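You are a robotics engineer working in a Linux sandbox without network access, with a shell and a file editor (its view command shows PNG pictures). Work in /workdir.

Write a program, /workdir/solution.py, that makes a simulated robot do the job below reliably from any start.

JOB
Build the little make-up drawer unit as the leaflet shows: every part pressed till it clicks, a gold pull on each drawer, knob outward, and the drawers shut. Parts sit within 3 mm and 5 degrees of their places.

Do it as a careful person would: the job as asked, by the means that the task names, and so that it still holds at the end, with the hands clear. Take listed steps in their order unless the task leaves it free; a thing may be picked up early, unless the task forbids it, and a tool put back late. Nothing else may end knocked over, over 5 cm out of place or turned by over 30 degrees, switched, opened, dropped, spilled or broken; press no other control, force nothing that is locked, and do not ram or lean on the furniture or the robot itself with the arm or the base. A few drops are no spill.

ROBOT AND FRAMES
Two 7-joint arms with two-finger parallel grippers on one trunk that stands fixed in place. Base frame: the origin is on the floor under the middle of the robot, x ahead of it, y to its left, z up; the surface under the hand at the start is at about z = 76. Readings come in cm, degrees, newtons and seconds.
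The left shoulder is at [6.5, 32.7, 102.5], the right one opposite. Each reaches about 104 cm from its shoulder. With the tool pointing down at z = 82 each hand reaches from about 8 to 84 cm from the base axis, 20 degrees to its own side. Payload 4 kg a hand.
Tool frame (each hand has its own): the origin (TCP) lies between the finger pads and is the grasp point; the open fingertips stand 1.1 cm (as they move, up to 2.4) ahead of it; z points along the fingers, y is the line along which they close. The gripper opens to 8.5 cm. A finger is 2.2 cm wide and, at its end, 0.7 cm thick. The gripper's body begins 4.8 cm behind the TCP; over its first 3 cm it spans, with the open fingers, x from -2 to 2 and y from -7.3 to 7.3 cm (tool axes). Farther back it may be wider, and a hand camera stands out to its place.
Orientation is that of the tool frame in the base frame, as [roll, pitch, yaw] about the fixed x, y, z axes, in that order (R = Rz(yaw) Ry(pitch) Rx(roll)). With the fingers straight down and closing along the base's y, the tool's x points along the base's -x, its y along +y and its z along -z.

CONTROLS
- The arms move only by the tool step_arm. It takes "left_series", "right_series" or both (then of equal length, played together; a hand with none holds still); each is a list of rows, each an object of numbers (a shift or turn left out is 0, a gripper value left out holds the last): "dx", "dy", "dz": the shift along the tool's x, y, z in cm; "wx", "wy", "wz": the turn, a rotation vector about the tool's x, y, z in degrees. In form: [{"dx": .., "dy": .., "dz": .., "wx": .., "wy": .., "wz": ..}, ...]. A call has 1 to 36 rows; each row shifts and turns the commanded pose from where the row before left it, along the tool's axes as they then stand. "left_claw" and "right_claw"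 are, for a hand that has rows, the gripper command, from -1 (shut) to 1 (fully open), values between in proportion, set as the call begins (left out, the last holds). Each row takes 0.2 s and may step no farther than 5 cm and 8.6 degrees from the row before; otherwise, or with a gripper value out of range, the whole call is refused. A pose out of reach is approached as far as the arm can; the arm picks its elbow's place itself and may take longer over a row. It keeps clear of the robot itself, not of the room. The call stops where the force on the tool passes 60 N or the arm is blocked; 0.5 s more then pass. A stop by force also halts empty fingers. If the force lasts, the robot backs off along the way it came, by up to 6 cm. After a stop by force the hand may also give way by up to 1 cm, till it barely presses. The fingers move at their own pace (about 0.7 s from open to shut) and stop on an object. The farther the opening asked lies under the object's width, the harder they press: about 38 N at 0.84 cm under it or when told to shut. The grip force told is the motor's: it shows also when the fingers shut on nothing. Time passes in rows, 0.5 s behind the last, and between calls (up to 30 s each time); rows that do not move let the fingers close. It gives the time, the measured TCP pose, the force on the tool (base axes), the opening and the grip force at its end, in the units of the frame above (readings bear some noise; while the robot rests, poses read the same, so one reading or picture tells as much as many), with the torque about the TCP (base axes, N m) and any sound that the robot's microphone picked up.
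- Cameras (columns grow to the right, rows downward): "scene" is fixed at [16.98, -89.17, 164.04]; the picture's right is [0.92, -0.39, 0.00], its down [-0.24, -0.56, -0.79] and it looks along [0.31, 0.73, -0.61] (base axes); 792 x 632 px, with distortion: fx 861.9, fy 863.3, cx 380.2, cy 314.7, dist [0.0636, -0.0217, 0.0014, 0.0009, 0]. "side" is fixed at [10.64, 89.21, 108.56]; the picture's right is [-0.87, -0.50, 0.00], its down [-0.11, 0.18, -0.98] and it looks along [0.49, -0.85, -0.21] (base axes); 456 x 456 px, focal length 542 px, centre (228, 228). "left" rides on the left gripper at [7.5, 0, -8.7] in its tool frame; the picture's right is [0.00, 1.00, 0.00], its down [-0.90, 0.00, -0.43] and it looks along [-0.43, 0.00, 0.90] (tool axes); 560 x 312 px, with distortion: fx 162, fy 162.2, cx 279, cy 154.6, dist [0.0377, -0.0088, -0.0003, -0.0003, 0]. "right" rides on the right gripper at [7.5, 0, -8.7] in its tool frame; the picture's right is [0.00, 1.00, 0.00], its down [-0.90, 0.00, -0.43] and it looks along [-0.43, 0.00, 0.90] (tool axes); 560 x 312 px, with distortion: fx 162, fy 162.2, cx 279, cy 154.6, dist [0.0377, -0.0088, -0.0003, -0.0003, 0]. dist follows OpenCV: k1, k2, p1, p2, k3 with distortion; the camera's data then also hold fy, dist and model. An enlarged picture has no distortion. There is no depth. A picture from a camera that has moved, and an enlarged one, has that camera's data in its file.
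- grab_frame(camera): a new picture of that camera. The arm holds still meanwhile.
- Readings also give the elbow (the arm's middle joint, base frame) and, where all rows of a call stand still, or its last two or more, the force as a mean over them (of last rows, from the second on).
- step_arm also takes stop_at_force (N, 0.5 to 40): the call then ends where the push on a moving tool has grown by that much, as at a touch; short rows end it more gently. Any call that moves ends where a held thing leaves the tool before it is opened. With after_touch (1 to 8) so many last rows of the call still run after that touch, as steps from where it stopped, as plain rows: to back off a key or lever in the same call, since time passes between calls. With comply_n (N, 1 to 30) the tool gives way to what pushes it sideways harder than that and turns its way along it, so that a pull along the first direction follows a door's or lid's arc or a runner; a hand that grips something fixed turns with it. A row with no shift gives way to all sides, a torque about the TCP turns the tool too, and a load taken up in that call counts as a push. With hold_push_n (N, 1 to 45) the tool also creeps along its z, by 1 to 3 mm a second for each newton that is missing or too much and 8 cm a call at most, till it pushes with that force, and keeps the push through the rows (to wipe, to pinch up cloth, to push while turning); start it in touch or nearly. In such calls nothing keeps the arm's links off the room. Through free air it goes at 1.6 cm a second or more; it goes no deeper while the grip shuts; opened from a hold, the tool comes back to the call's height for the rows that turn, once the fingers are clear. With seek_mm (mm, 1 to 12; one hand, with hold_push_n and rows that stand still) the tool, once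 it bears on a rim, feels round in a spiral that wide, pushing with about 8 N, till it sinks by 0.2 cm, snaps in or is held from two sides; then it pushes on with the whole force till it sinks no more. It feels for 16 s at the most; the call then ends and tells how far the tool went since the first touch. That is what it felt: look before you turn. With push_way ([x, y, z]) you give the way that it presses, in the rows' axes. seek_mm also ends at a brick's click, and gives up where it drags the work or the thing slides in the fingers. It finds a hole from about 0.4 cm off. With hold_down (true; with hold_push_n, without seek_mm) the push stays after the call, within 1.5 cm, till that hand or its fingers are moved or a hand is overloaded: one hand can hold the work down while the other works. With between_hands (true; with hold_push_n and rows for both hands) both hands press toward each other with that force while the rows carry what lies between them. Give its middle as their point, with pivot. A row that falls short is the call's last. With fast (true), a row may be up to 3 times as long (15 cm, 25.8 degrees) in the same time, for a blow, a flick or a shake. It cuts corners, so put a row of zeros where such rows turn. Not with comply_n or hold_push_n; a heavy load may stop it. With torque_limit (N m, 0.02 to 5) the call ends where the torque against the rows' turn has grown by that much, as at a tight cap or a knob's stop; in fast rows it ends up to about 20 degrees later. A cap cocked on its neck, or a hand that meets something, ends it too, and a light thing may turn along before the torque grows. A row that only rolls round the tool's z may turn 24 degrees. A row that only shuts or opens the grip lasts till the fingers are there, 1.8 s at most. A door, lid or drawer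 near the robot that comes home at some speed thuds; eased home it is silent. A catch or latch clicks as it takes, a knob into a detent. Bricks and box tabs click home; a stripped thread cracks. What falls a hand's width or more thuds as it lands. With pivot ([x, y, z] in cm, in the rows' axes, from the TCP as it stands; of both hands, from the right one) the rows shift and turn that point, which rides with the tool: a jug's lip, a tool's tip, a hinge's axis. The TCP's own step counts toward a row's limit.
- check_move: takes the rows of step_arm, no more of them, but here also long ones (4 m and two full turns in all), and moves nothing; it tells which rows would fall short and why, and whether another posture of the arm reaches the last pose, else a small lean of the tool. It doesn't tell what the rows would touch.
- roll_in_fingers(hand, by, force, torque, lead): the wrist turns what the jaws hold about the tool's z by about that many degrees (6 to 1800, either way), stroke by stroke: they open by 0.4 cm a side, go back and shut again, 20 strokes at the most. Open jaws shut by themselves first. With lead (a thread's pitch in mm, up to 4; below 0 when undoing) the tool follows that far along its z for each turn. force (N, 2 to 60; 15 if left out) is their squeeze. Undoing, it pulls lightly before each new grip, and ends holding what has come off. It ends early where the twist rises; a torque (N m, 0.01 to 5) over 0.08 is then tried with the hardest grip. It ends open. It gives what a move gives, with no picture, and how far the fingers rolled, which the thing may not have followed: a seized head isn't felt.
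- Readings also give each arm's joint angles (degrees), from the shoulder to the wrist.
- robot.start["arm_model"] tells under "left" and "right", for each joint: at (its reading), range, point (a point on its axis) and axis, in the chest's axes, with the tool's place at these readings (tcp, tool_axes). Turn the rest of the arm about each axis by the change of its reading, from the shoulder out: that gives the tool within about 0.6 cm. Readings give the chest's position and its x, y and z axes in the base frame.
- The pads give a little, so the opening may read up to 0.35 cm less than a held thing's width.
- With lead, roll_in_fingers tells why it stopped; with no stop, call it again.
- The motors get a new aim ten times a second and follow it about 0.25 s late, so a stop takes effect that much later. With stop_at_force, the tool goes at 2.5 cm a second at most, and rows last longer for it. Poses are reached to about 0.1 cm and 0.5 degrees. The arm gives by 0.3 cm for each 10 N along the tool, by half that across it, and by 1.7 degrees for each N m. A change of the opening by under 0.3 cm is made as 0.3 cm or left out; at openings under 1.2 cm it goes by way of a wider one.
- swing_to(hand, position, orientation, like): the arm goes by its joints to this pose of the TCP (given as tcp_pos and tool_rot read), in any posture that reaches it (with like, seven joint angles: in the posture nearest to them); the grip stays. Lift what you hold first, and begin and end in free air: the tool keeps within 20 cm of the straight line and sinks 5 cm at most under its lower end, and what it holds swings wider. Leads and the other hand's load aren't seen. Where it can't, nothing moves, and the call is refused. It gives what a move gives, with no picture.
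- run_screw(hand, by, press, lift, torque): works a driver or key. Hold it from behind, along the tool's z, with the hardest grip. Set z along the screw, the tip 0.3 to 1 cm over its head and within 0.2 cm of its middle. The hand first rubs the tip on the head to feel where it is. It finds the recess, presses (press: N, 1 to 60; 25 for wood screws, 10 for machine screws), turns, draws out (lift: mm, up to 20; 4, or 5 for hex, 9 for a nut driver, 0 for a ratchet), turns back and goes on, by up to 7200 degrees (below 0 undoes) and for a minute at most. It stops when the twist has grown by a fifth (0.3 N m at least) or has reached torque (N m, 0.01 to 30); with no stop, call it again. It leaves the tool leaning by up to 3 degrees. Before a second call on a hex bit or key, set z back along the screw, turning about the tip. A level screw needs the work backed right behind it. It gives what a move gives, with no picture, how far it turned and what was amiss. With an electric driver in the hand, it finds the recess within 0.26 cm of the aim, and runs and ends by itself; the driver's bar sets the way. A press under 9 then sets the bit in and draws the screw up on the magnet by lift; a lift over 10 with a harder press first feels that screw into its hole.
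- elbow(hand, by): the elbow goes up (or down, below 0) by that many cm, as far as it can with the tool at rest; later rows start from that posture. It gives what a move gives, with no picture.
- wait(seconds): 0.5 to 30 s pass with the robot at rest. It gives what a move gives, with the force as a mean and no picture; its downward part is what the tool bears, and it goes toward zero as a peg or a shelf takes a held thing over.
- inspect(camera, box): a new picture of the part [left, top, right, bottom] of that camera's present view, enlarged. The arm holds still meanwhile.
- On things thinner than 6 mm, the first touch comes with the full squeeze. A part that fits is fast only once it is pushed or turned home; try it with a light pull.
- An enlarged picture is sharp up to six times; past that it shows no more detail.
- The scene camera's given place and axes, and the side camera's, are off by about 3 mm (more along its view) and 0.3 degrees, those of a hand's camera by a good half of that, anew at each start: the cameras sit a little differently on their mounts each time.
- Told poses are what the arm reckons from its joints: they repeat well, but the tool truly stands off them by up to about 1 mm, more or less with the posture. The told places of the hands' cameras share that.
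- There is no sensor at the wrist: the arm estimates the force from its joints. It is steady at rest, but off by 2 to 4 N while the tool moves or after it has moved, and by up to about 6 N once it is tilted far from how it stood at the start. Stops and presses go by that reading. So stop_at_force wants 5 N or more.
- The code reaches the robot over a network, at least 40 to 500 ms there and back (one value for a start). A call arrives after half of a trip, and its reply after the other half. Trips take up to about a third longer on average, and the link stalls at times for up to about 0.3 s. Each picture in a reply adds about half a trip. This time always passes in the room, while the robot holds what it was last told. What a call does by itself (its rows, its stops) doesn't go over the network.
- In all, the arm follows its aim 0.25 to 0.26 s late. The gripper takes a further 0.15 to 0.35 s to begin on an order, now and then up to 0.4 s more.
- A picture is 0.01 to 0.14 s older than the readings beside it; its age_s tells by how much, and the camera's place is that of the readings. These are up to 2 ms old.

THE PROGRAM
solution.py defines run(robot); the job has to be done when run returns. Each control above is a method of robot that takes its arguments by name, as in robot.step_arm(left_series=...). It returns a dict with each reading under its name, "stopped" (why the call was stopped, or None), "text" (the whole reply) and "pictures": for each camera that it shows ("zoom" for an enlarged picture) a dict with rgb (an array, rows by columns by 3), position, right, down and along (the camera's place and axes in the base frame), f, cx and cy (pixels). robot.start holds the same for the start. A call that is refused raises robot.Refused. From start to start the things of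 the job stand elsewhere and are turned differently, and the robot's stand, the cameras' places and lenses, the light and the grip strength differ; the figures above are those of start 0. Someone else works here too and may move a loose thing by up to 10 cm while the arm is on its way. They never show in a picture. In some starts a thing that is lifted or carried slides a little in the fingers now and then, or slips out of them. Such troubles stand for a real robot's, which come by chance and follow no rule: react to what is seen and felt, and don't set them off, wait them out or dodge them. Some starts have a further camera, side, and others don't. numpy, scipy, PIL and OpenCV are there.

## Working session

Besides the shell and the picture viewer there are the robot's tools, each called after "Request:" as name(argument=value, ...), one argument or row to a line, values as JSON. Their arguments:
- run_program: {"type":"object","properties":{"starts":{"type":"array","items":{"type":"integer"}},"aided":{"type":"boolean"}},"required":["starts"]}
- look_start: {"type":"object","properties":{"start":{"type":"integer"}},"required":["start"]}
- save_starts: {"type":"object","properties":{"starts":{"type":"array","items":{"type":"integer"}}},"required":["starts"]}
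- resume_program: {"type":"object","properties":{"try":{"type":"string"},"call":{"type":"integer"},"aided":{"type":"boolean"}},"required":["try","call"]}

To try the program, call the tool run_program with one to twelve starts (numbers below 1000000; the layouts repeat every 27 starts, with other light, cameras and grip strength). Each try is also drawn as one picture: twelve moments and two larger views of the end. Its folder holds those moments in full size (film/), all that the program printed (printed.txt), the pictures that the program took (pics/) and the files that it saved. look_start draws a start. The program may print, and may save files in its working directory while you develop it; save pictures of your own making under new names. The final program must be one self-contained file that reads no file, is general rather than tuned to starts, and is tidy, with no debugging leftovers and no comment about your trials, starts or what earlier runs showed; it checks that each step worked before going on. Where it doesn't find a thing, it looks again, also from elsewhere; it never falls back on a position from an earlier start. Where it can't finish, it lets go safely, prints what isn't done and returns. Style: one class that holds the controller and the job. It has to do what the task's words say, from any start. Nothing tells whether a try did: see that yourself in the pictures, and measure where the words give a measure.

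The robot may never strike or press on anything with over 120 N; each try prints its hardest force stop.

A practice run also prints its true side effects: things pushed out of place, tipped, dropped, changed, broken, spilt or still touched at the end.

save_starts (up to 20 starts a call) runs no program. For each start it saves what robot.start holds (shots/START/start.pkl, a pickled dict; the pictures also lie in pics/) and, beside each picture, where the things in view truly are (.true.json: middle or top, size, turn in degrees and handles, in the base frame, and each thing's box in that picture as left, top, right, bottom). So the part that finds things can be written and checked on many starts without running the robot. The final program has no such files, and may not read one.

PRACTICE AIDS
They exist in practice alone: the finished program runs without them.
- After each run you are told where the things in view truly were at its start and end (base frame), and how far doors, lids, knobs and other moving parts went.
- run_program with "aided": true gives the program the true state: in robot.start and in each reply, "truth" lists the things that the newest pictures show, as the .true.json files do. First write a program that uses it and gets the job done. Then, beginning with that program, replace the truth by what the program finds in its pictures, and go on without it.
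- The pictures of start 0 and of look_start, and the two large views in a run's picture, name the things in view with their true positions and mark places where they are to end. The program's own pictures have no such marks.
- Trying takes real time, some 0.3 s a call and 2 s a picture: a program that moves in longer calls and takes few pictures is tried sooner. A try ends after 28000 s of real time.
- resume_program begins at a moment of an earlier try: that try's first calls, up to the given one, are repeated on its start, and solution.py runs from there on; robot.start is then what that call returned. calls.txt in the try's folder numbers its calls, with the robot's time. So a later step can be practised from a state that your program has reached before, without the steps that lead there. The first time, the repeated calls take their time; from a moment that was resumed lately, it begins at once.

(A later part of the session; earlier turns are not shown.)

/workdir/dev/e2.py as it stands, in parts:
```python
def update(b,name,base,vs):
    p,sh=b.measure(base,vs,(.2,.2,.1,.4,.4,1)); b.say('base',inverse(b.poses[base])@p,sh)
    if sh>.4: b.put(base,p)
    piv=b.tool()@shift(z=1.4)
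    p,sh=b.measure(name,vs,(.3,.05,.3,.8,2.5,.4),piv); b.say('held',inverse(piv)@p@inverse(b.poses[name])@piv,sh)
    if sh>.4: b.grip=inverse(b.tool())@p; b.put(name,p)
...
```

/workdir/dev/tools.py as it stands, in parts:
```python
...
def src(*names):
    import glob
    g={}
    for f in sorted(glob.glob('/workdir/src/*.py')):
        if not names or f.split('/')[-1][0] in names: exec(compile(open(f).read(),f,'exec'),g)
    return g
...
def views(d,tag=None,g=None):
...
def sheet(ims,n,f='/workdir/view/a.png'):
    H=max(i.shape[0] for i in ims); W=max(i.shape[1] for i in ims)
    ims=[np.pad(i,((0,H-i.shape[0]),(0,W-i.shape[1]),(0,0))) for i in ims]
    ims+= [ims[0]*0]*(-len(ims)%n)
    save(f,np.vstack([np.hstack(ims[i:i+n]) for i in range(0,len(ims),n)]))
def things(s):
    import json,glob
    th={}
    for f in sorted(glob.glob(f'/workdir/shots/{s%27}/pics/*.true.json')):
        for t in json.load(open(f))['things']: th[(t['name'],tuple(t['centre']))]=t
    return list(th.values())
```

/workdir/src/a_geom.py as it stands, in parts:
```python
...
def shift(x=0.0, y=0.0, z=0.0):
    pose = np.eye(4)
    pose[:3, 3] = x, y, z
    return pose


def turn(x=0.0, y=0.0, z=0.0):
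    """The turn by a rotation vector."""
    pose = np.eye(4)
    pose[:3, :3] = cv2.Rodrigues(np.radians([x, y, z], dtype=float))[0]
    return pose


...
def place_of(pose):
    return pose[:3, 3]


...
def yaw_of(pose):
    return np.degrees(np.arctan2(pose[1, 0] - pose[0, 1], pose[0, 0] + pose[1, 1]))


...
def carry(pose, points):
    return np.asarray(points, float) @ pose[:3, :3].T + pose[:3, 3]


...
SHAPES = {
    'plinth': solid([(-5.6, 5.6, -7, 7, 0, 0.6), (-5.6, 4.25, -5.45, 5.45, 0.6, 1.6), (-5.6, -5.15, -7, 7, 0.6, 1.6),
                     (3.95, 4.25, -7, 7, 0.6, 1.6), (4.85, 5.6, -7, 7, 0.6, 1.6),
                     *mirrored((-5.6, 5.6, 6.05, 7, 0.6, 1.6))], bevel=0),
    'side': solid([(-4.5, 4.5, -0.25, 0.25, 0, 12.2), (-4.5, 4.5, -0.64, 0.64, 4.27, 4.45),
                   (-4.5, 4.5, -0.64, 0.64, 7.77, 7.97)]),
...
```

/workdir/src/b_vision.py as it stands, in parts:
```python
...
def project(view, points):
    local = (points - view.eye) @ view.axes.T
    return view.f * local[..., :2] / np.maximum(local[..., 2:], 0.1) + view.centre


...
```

View /workdir/view/a.png

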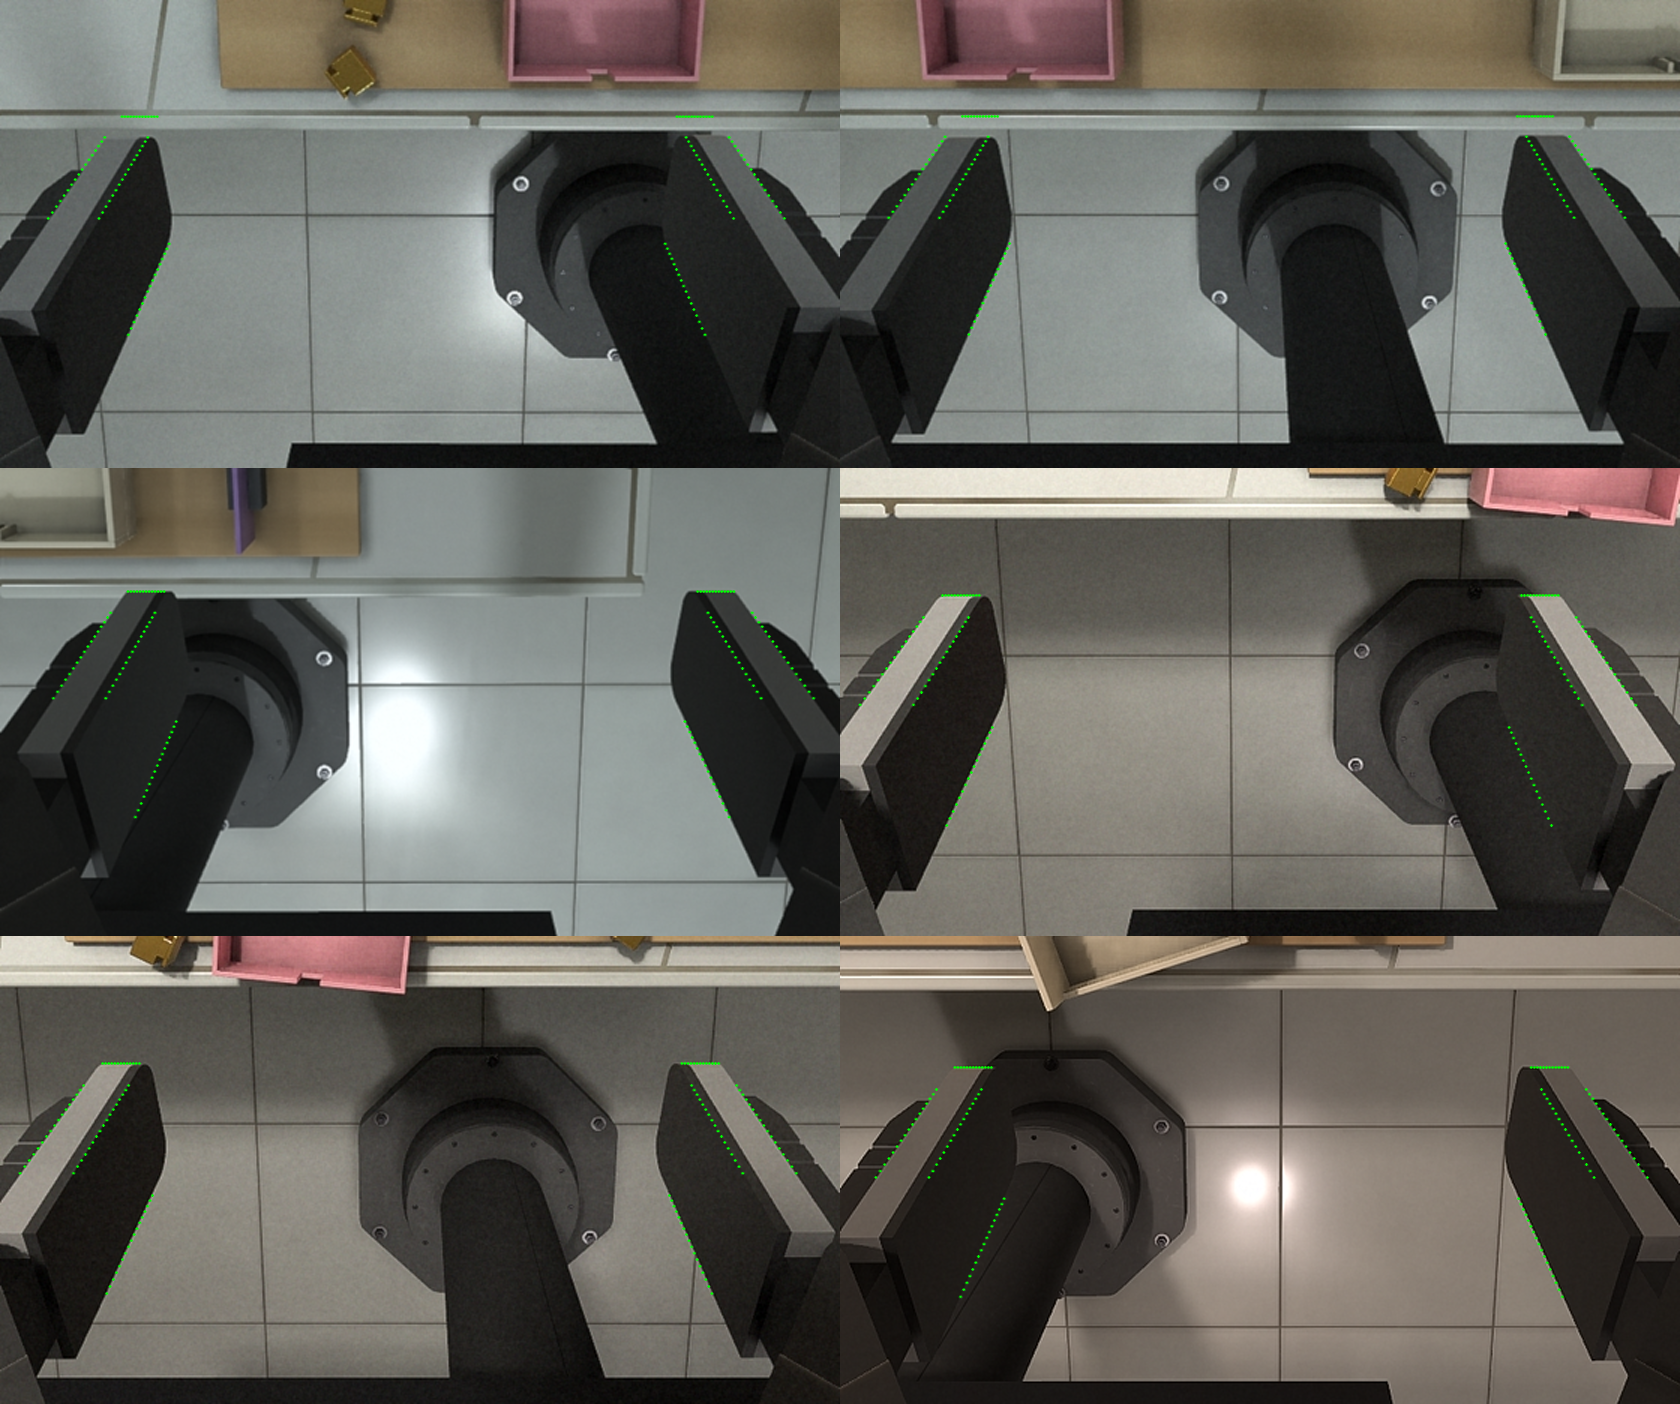

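```bash
cd /workdir && for s in 4 21 9; do echo == $s; grep -B16 "^Traceback" runs/013_start$s/log.txt | cut -c1-260 | sed -E 's/q=\[[^]]*\]//'; done; echo == 0;  grep -vE "^  #" runs/013_start0/log.txt | grep -A28 "PLAN pull 3" | cut -c1-120
```

```text
== 4
  #110 r t=190.4 n=5 {'right_claw': -1.0} p=[50.51, 10.0, 80.1] r=[179.9, -0.1, 159.7] F=[-2.8, -0.4, 1.2] w=0.41   
  #111 r t=192.2 n=5  p=[50.52, 10.0, 82.74] r=[179.9, -0.1, 159.7] F=[-2.1, 0.2, -0.7] w=0.41   
  #112 r t=197.0 n=19  p=[54.53, -2.01, 82.48] r=[-179.9, 0.0, 90.9] F=[-1.3, -0.6, -1.8] w=0.41   
  #113 view 39 r drawer0
measure drawer 1 1 [-0.07  0.05  0.42 -0.13  0.02 -0.04] 0.82705545
  #114 r t=200.0 n=8 {'stop_at_force': 10} p=[54.49, -1.95, 80.43] r=[-180.0, -0.1, 90.4] F=[-1.3, -1.0, 3.2] w=0.41   
  #115 r t=201.8 n=4 {'right_claw': -0.6705882352941176} p=[54.49, -1.96, 80.26] r=[-180.0, -0.1, 90.4] F=[0.0, -0.7, 1.2] w=1.39   
  #116 r t=203.9 n=6  p=[54.45, -1.98, 84.78] r=[-180.0, -0.1, 90.4] F=[0.1, 0.0, 1.1] w=1.39   
PLAN pull 2 left 0.5 0.9 [  -0.     -0.      1.83 -127.28  127.28    0.  ]
  #117 r t=210.0 n=25  p=[32.56, -40.04, 104.0] r=[-179.8, -0.1, -70.1] F=[0.5, -0.4, 0.3] w=1.39   
  #118 r t=211.4 n=1 {'right_claw': -1.0} p=[32.56, -40.03, 103.99] r=[-179.8, -0.1, -70.1] F=[0.5, -0.4, 0.3] w=0.0   
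  #119 l t=215.7 n=14 {'left_claw': -0.07058823529411762} p=[47.51, 26.93, 83.9] r=[180.0, 0.0, -14.1] F=[0.5, -0.9, 0.6] w=4.0   
  #120 view 40 l drawer0
measure pull 2 1 [ 0.08  0.09 -0.01  0.17 -0.   -0.39] 0.7731354
  #121 l t=219.1 n=7 {'stop_at_force': 12} p=[47.4, 26.99, 79.47] r=[179.9, 0.1, -14.5] F=[0.8, 1.9, -0.2] w=4.0   
  #122 l t=221.5 n=5 {'left_claw': -1.0} p=[47.4, 26.99, 79.48] r=[179.9, 0.1, -14.5] F=[0.8, 1.8, -0.2] w=0.0   
Traceback (most recent call last):
== 21
  #274 l t=430.7 n=3  p=[64.22, 3.07, 85.91] r=[179.9, -35.4, 0.5] F=[-3.3, 0.3, 0.2] w=2.41   
creep [ 0.05  0.04 -0.06  0.18 -0.    0.22]
  #275 l t=432.1 n=3  p=[64.69, 3.02, 85.87] r=[179.9, -35.3, 0.5] F=[-7.3, 0.3, 1.5] w=2.41   
creep [ 0.1   0.1  -0.01  0.18 -0.1   0.22]
  #276 l t=434.0 n=4 {'left_claw': -0.17647058823529416} p=[64.82, 3.09, 85.86] r=[179.9, -35.3, 0.5] F=[-4.0, -1.1, -0.5] w=3.47   
  #277 l t=436.0 n=6  p=[62.21, 3.04, 89.48] r=[179.9, -35.3, 0.5] F=[-2.8, -0.3, 0.3] w=3.47   
  #278 view 107 l drawer1
measure plinth 1 [ 0.02 -0.05 -0.01 -0.17  0.05 -0.04] 0.74464405
PLAN drawer 3 left 1.13 0.9 [ -0.    -5.25   3.38   0.   180.     0.  ]
  #279 l t=441.0 n=17 {'left_claw': -0.5058823529411764} p=[70.76, 40.88, 84.77] r=[-180.0, -0.2, -3.7] F=[-1.1, 0.6, 0.6] w=2.07   
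  #280 view 108 l drawer2
measure drawer 3 1 [ 0.02  0.11 -0.14  0.19  0.25  0.51] 0.91425574
  #281 l t=444.6 n=7 {'stop_at_force': 12} p=[70.7, 40.78, 80.13] r=[180.0, -0.2, -3.3] F=[-2.3, 2.7, 0.2] w=2.07   
  #282 l t=446.9 n=5 {'left_claw': -1.0} p=[70.71, 40.79, 80.16] r=[180.0, -0.2, -3.3] F=[-2.9, 2.4, 1.2] w=0.28   
  #283 l t=448.7 n=5  p=[70.68, 40.8, 82.74] r=[180.0, -0.2, -3.3] F=[-2.8, 0.1, 0.1] w=0.28   
  #284 l t=453.4 n=31  p=[63.76, 12.57, 96.16] r=[-179.7, 0.4, -118.3] F=[-1.8, 2.5, 0.3] w=0.0  stopped in row 18 (left hand): the held thing left the tool; the commanded pose is now the measured one ['heard: thud']
Traceback (most recent call last):
== 9
measure plinth 1 [ 0.    0.01 -0.02 -0.02 -0.12 -0.09] 0.74500555
PLAN tray right 1.02 0.9 [  -0.36   -6.8     4.14 -178.46    0.    -23.49]
  #341 l t=524.3 n=17  p=[42.53, 31.0, 103.94] r=[179.9, 0.0, 70.3] F=[-0.4, 0.2, -0.4] w=3.48   
  #342 l t=525.9 n=1 {'left_claw': -1.0} p=[42.53, 31.0, 103.93] r=[179.9, 0.0, 70.3] F=[-0.2, 0.1, -0.4] w=0.0   
  #343 r t=532.6 n=27 {'right_claw': -0.48235294117647054} p=[66.68, -27.12, 85.39] r=[179.9, -14.9, 107.9] F=[-1.7, -0.3, 1.9] w=2.19   
  #344 view 130 r tray
measure tray 1 [-0.04  0.01 -0.09 -0.15  0.08 -0.23] 0.77283573
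  #345 r t=536.0 n=8 {'stop_at_force': 12} p=[66.29, -26.05, 80.94] r=[179.9, -14.9, 107.9] F=[-0.4, -1.1, -1.1] w=2.19   
  #346 r t=538.4 n=5 {'right_claw': -1.0} p=[66.29, -26.04, 80.96] r=[179.9, -14.9, 107.8] F=[-0.1, -0.5, -1.1] w=0.41   
  #347 r t=540.1 n=5  p=[66.37, -26.09, 83.61] r=[179.8, -14.9, 107.9] F=[0.7, 0.4, -2.0] w=0.41   
  #348 r t=545.8 n=23  p=[72.48, -13.37, 96.76] r=[180.0, -15.0, 1.9] F=[-1.1, -1.2, -0.5] w=0.41   
  #349 view 131 r tray
  #350 view 132 r tray
  #351 view 133 l tray
  #352 view 134 l tray
measure plinth 2 [ 0.  0.  0. -0.  0.  0.] 0.0
Traceback (most recent call last):
== 0
PLAN pull 3 left 1.02 0.9 [ -0.85   0.     1.82   0.   180.     0.  ]
measure pull 3 1 [ 0.31 -0.    0.08 -0.01  0.03 -0.2 ] 0.84210527
measure drawer 2 2 [ 0.38 -0.04  0.04 -0.01  0.11 -0.16] 0.5121398
measure drawer 2 1 [-0.49  0.4  -0.09  0.2   0.1   0.14] 0.88536745
measure pull 3 2 [ 0.41 -0.03 -0.64  0.02  0.48 -0.01] 0.61669225
measure drawer 2 2 [-0.02  0.26  0.07 -0.03  0.05 -0.06] 0.45743123
measure drawer 2 1 [-0.49  0.14 -0.14  0.23  0.04  0.22] 0.90014774
measure pull 3 2 [-0.21 -0.04  0.24 -0.09  0.08 -0.  ] 0.7935306
creep [ 0.05  0.1   0.    0.1   0.07 -0.12]
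creep [-0.05  0.    0.07  0.   -0.03 -0.13]
creep [ 0.   -0.06 -0.08  0.   -0.03 -0.13]
creep [-0.01 -0.03 -0.27  0.1   0.17 -0.12]
measure drawer 2 2 [ 0.06 -0.83 -0.    0.05  0.2   0.43] 0.64644986
measure drawer 2 1 [-0.47  0.41 -0.13  0.17 -0.01  0.18] 0.81376714
measure pull 3 2 [-0.12 -0.05  0.1  -0.07 -2.07  0.06] 0.71818495
measure drawer 2 2 [-0.01 -0.18  0.07  0.   -0.    0.23] 0.570503
measure drawer 2 1 [-0.5   0.52 -0.15  0.12  0.    0.07] 0.9135474
measure pull 3 2 [-0.06 -0.01  0.01 -0.01 -0.08 -0.  ] 0.856
creep [ 0.01 -0.02  0.01 -0.32  0.01  0.09]
creep [-0.04 -0.01  0.05  0.18 -0.19  0.08]
creep [-0.05  0.01 -0.    0.18 -0.19  0.08]
creep [ 0.02  0.06 -0.12 -0.22  0.11  0.09]
measure drawer 2 2 [-0.2   0.46 -0.01  0.02  0.19 -0.83] 0.54644215
measure drawer 2 1 [-0.43  0.36 -0.19  0.17 -0.11  0.21] 0.8855506
measure pull 3 2 [ 0.07 -0.03  0.06 -0.   -0.33 -0.01] 0.7366936
measure drawer 2 2 [ 0.   -0.2   0.06  0.01  0.05  0.11] 0.6507864
measure drawer 2 1 [-0.47  0.49 -0.19  0.11 -0.09  0.15] 0.89248854
measure pull 3 2 [-0.01  0.   -0.04  0.03  0.15 -0.05] 0.9158975
creep [-0.04 -0.03  0.    0.23  0.04  0.12]
```

```bash
cd /workdir && cat > src/c_find.py <<'E'


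# ---------------------------------------------------------------- finding parts from above

CELL = 0.2
PLAN = np.dstack(np.meshgrid(np.arange(36, 90, CELL), np.arange(-62, 62, CELL), indexing='ij'))
RIM_HEIGHTS = {'plinth': 1.6, 'tray': 3.2, 'drawer': 3.0}


def overhead(views, z, feature):
    """The mean of a feature of the views' tones, each laid flat on the level plane at z."""
    total = weight = 0
    for view in views:
        pixels = project(view, np.dstack([PLAN, np.full(PLAN.shape[:2], z)])).astype(np.float32)
        inside = ((pixels > 3) & (pixels < view.size - 4)).all(-1)
        share = inside / np.sum((PLAN - view.eye[:2]) ** 2 + 15 ** 2, -1) ** 2
        total += share * feature(cv2.remap(view.tones, pixels, None, cv2.INTER_LINEAR, borderMode=cv2.BORDER_REPLICATE))
        weight += share
    return total / np.maximum(weight, 1e-20)


def woodenness(tones):
    redness, yellowness = tones[..., 1], tones[..., 2]
    return (yellowness > 0.22) & (redness > 0.05) & (redness < 1.1 * yellowness)


def goldenness(tones):
    return tones[..., 2] - 0.5 * np.abs(tones[..., 1] - 0.2)


def edge_field(tones):
    """Edges as complex numbers: their length (0 to 1) tells the contrast, their angle twice the normal's."""
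    slopes = cv2.Sobel(tones, cv2.CV_32F, 0, 1, scale=1 / 8) + 1j * cv2.Sobel(tones, cv2.CV_32F, 1, 0, scale=1 / 8)
    field = np.sum(slopes ** 2, -1)
    return field / (np.abs(field) + 0.025 ** 2)


def peaks(scores, apart, count):
    """The cells of the highest local maxima."""
    cells = np.argwhere(scores == ndimage.maximum_filter(scores, int(2 * apart / CELL)))
    return [tuple(cell) for cell in cells[np.argsort(-scores[tuple(cells.T)])[:count]]]


def find_board(views, z):
    """The pose of the board's outline that takes in the most wood."""
    wood, best = overhead(views, z, woodenness).astype(np.float32), (-1, None)
    for yaw in range(-10, 11):
        kernel = np.zeros((241, 451), np.float32)
        corners = carry(turn(z=yaw), SHAPES['board'].corners)[:, 1::-1] / CELL + (225, 120)
        cv2.fillConvexPoly(kernel, cv2.convexHull(np.rint(corners).astype(np.int32)), 1)
        scores = cv2.filter2D(wood, -1, kernel, borderType=cv2.BORDER_CONSTANT)
        best = max(best, (scores.max(), shift(*PLAN[peaks(scores, 5, 1)[0]], z) @ turn(z=yaw)), key=lambda b: b[0])
    return best[1]


def find_rims(views, kind, z, count=8):
    """Poses, up to half a turn, at which the rim of a kind of part lies best on edges in the views."""
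    shape = SHAPES[kind]
    on_rim = np.abs(shape.points[:, 2] - RIM_HEIGHTS[kind]) + np.abs(shape.tangents[:, 2]) < 0.01
    field = ndimage.gaussian_filter(overhead(views, z + RIM_HEIGHTS[kind], edge_field), 0.15 / CELL).astype(np.complex64)
    yaws, scores = np.arange(-90, 90, 3), []
    for yaw in yaws:
        cells = np.rint(carry(turn(z=yaw), shape.points[on_rim])[:, :2] / CELL).astype(int) + 50
        along = carry(turn(z=yaw), shape.tangents[on_rim])
        kernel = np.zeros((101, 101), np.complex64)
        np.add.at(kernel, tuple(cells.T), -(along[:, 0] + 1j * along[:, 1]) ** 2 / len(cells))
        scores.append(sum(cv2.filter2D(part(field), -1, part(kernel)) for part in (np.real, np.imag)))
    best, which = np.max(scores, 0), np.argmax(scores, 0)
    return [(best[cell], shift(*PLAN[cell], z) @ turn(z=yaws[which[cell]])) for cell in peaks(best, 3, count)]


def find_gold(views, z, count=10):
    """Places of small gold things, with how clearly they stand out."""
    gold = overhead(views, z + 1, goldenness)
    scores = ndimage.grey_opening(ndimage.gaussian_filter(gold, 0.3 / CELL), size=int(1.0 / CELL))
    scores = ndimage.gaussian_filter(scores, 0.5 / CELL)
    return [(scores[cell], np.append(PLAN[cell], z + 0.8)) for cell in peaks(scores, 1.8, count)]
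E
cd dev && cat > t5.py <<'E'
from tools import *
import glob,time
g=src('a','b','c'); globals().update({k:v for k,v in g.items() if not k.startswith('__')})
np.set_printoptions(precision=2,suppress=True,linewidth=200)
key={'drawer':'pink drawer','pull':'gold drawer pull','tray':'cream top tray','plinth':'cream plinth','board':'drawer kit board'}
ims=[]
for pat in sys.argv[1:]:
  for d in sorted(glob.glob('/workdir/runs/'+pat)):
    s=int(d.split('start')[-1]); vs=[v for v in views(d,'survey',g) if v.f<500][:4]
    th=things(s)
    for v in vs: th+=[t for t in v.truth or []]
    def err(k,p):
        t=min((t for t in th if t['name']==key[k]),key=lambda t:np.linalg.norm(np.array(t['centre'][:2])-p[:2]),default=None)
        return (np.linalg.norm(np.array(t['centre'][:2])-p[:2]),t['yaw']+90) if t else (9,0)
    t0=time.time(); B=find_board(vs,76.9); out=f"{d[-11:]} board {err('board',place_of(B))[0]:.1f}/{yaw_of(B):.0f}"
    for k in RIM_HEIGHTS:
        out+=' |'+k[:2]
        for sc,p in find_rims(vs,k,76.9,5 if k=='drawer' else 3):
            e,y=err(k,place_of(p)); out+=f" {sc:.2f}"+(f"({e:.1f},{(yaw_of(p)-y+90)%180-90:.0f})" if e<1.5 else '')
    out+=' |gold'
    for sc,p in find_gold(vs,76.9,6):
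        e,y=err('pull',p); out+=f" {sc:.2f}"+(f"({e:.1f})" if e<1.5 else '')
    print(out,round(time.time()-t0,1))
    im=np.clip(overhead(vs,77.9,goldenness)*255,0,255).astype(np.uint8)[::-1,::-1]; ims.append(np.dstack([im,im,(overhead(vs,76.9,woodenness)*255).astype(np.uint8)[::-1,::-1]]))
sheet(ims[:18],3)
E
python3 t5.py '013*' '012*' '008*'
```

```text
/013_start0 board 0.1/0 |pl 0.84(0.0,0) 0.62 0.56 |tr 0.59(0.1,0) 0.46 0.43 |dr 0.84(0.1,0) 0.84(0.1,0) 0.82(0.2,0) 0.55 0.53 |gold 0.57(0.2) 0.57(0.2) 0.56(0.1) 0.46 0.28 0.27 4.5
013_start21 board 0.2/0 |pl 0.86(0.0,0) 0.66 0.53 |tr 0.61(0.1,0) 0.49 0.48 |dr 0.84(0.3,-1) 0.84(0.1,0) 0.81(0.3,1) 0.58 0.56 |gold 0.60(0.2) 0.60(0.4) 0.58(0.4) 0.52 0.32 0.32 3.7
/013_start4 board 0.2/0 |pl 0.79(0.3,0) 0.58 0.49 |tr 0.45 0.43 0.43(0.4,1) |dr 0.84(0.2,-2) 0.80(0.3,0) 0.73(0.4,-1) 0.56 0.48 |gold 0.58(0.1) 0.57(0.4) 0.55(0.2) 0.48 0.28 0.28 3.6
/013_start9 board 0.2/0 |pl 0.85(0.0,0) 0.58 0.51 |tr 0.52(0.6,0) 0.47 0.38 |dr 0.82(0.2,0) 0.81(0.3,0) 0.81(0.3,0) 0.62 0.57 |gold 0.63(0.0) 0.61(0.1) 0.61(0.4) 0.57 0.37 0.37 3.8
/012_start0 board 0.1/0 |pl 0.84(0.0,0) 0.60 0.59 |tr 0.57(0.1,0) 0.54 0.49 |dr 0.88(0.1,0) 0.84(0.1,0) 0.83(0.0,0) 0.62 0.57 |gold 0.58(0.2) 0.58(0.1) 0.58(0.3) 0.28 0.28 0.28 3.2
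012_start21 board 2.9/-2 |pl 0.65 0.46 0.45 |tr 0.59(0.1,0) 0.53 0.41 |dr 0.83(0.3,-1) 0.65 0.55 0.48 0.48(0.3,0) |gold 0.61(0.2) 0.61(0.4) 0.58(0.4) 0.33 0.33 0.33 3.7
012_start27 board 0.2/0 |pl 0.85(0.3,0) 0.62 0.58 |tr 0.55 0.51(0.3,0) 0.45 |dr 0.84(0.1,0) 0.82(0.0,0) 0.80(0.1,0) 0.68 0.59 |gold 0.60(0.4) 0.60(0.3) 0.59(0.2) 0.31 0.31 0.30 3.9
012_start36 board 2.9/-2 |pl 0.59 0.46(0.2,0) 0.43 |tr 0.55(0.6,0) 0.41 0.39 |dr 0.84(0.2,0) 0.60 0.49(0.1,0) 0.48 0.46 |gold 0.64(0.2) 0.60(0.4) 0.59(0.2) 0.36 0.35 0.35 3.8
012_start48 board 2.5/-2 |pl 0.61 0.47 0.47(0.3,0) |tr 0.55(0.1,0) 0.51 0.45 |dr 0.83(0.1,-1) 0.68 0.55 0.52 0.48 |gold 0.60(0.3) 0.60(0.1) 0.60(0.1) 0.36 0.36 0.36 4.1
/012_start9 board 4.3/0 |pl 0.63 0.46(0.3,0) 0.43 |tr 0.57(0.4,0) 0.40 0.38 |dr 0.87(0.2,0) 0.64 0.50(0.3,0) 0.48 0.47 |gold 0.66(0.2) 0.62(0.1) 0.60(0.4) 0.38 0.37 0.37 4.4
/008_start1 board 0.2/1 |pl 0.85(0.2,0) 0.62 0.53 |tr 0.55(0.3,1) 0.47 0.45 |dr 0.86(0.1,0) 0.82(0.4,-1) 0.77(0.4,0) 0.58 0.52 |gold 0.64(0.3) 0.64(0.4) 0.37 0.37 0.37 0.37 4.3
008_start11 board 0.2/0 |pl 0.86(0.0,0) 0.66 0.52 |tr 0.57(0.1,1) 0.48 0.45 |dr 0.83(0.3,0) 0.82(0.1,1) 0.79(0.3,1) 0.60 0.56 |gold 0.61(0.4) 0.61(0.1) 0.35 0.34 0.34 0.34 4.3
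008_start12 board 0.5/1 |pl 0.85(0.2,0) 0.71 0.54 |tr 0.55(0.1,2) 0.49 0.49 |dr 0.82(0.3,0) 0.82(0.5,0) 0.80(0.3,0) 0.65 0.59 |gold 0.51(0.1) 0.41(0.8) 0.40(0.3) 0.31 0.30 0.29 4.3
008_start13 board 0.1/0 |pl 0.79(0.3,0) 0.58 0.53 |tr 0.54(0.4,2) 0.48 0.40 |dr 0.81(0.1,0) 0.79(0.1,1) 0.79(0.1,-2) 0.56 0.56 |gold 0.60 0.60(0.7) 0.58(0.3) 0.54(0.1) 0.33 0.33 4.5
008_start14 board 0.1/0 |pl 0.85(0.3,0) 0.52 0.50 |tr 0.50(0.4,0) 0.49 0.41 |dr 0.80(0.4,0) 0.79(0.2,-1) 0.79(0.2,0) 0.57 0.53 |gold 0.54(0.4) 0.50(0.4) 0.35 0.35(1.0) 0.34 0.34 4.2
008_start16 board 0.1/0 |pl 0.84(0.2,0) 0.55 0.51 |tr 0.58(0.2,2) 0.47 0.39 |dr 0.80(0.1,0) 0.79(0.1,-1) 0.78(0.1,-1) 0.63 0.61 |gold 0.67(0.1) 0.66(0.1) 0.52(0.2) 0.38 0.38 0.38 4.3
008_start17 board 0.5/0 |pl 0.85(0.3,0) 0.61 0.57 |tr 0.54(0.1,2) 0.50 0.38 |dr 0.86(0.0,1) 0.84(0.2,-1) 0.77(0.1,-1) 0.61 0.55 |gold 0.58(0.1) 0.58(0.5) 0.31 0.31 0.30 0.30 4.3
008_start18 board 0.2/0 |pl 0.82(0.3,0) 0.54 0.54 |tr 0.54(0.4,1) 0.46 0.41 |dr 0.83(0.3,0) 0.81(0.3,0) 0.80(0.2,-1) 0.67 0.63 |gold 0.60(0.5) 0.59 0.58(0.3) 0.52(0.4) 0.33 0.33 3.8
008_start24 board 0.4/0 |pl 0.85(0.2,0) 0.52 0.51 |tr 0.59(0.3,-1) 0.50 0.48 |dr 0.85(0.2,0) 0.84(0.4,0) 0.83(0.2,1) 0.57 0.57 |gold 0.58(0.3) 0.54 0.52(0.1) 0.41(0.2) 0.32 0.31 3.8
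008_start26 board 1.1/1 |pl 0.56(0.3,0) 0.56 0.54 |tr 0.58(0.3,-1) 0.44 0.38 |dr 0.82(0.3,0) 0.81(0.3,0) 0.57 0.55 0.54 |gold 0.59(0.2) 0.57(0.3) 0.45(0.6) 0.31 0.31 0.31 3.4
/008_start3 board 1.5/0 |pl 0.58(0.6,0) 0.55 0.50 |tr 0.51(0.4,2) 0.44 0.41 |dr 0.76(0.2,0) 0.58 0.58 0.51 0.46(0.3,4) |gold 0.59(0.1) 0.38(0.3) 0.35(0.6) 0.30 0.30 0.29 3.1
/008_start5 board 1.5/0 |pl 0.64 0.49(0.2,0) 0.47 |tr 0.53(0.2,0) 0.43 0.42 |dr 0.75(0.1,1) 0.71(0.0,0) 0.67(0.2,-2) 0.56 0.56 |gold 0.57(0.4) 0.49(0.3) 0.40(0.5) 0.28 0.28 0.28 3.0
```

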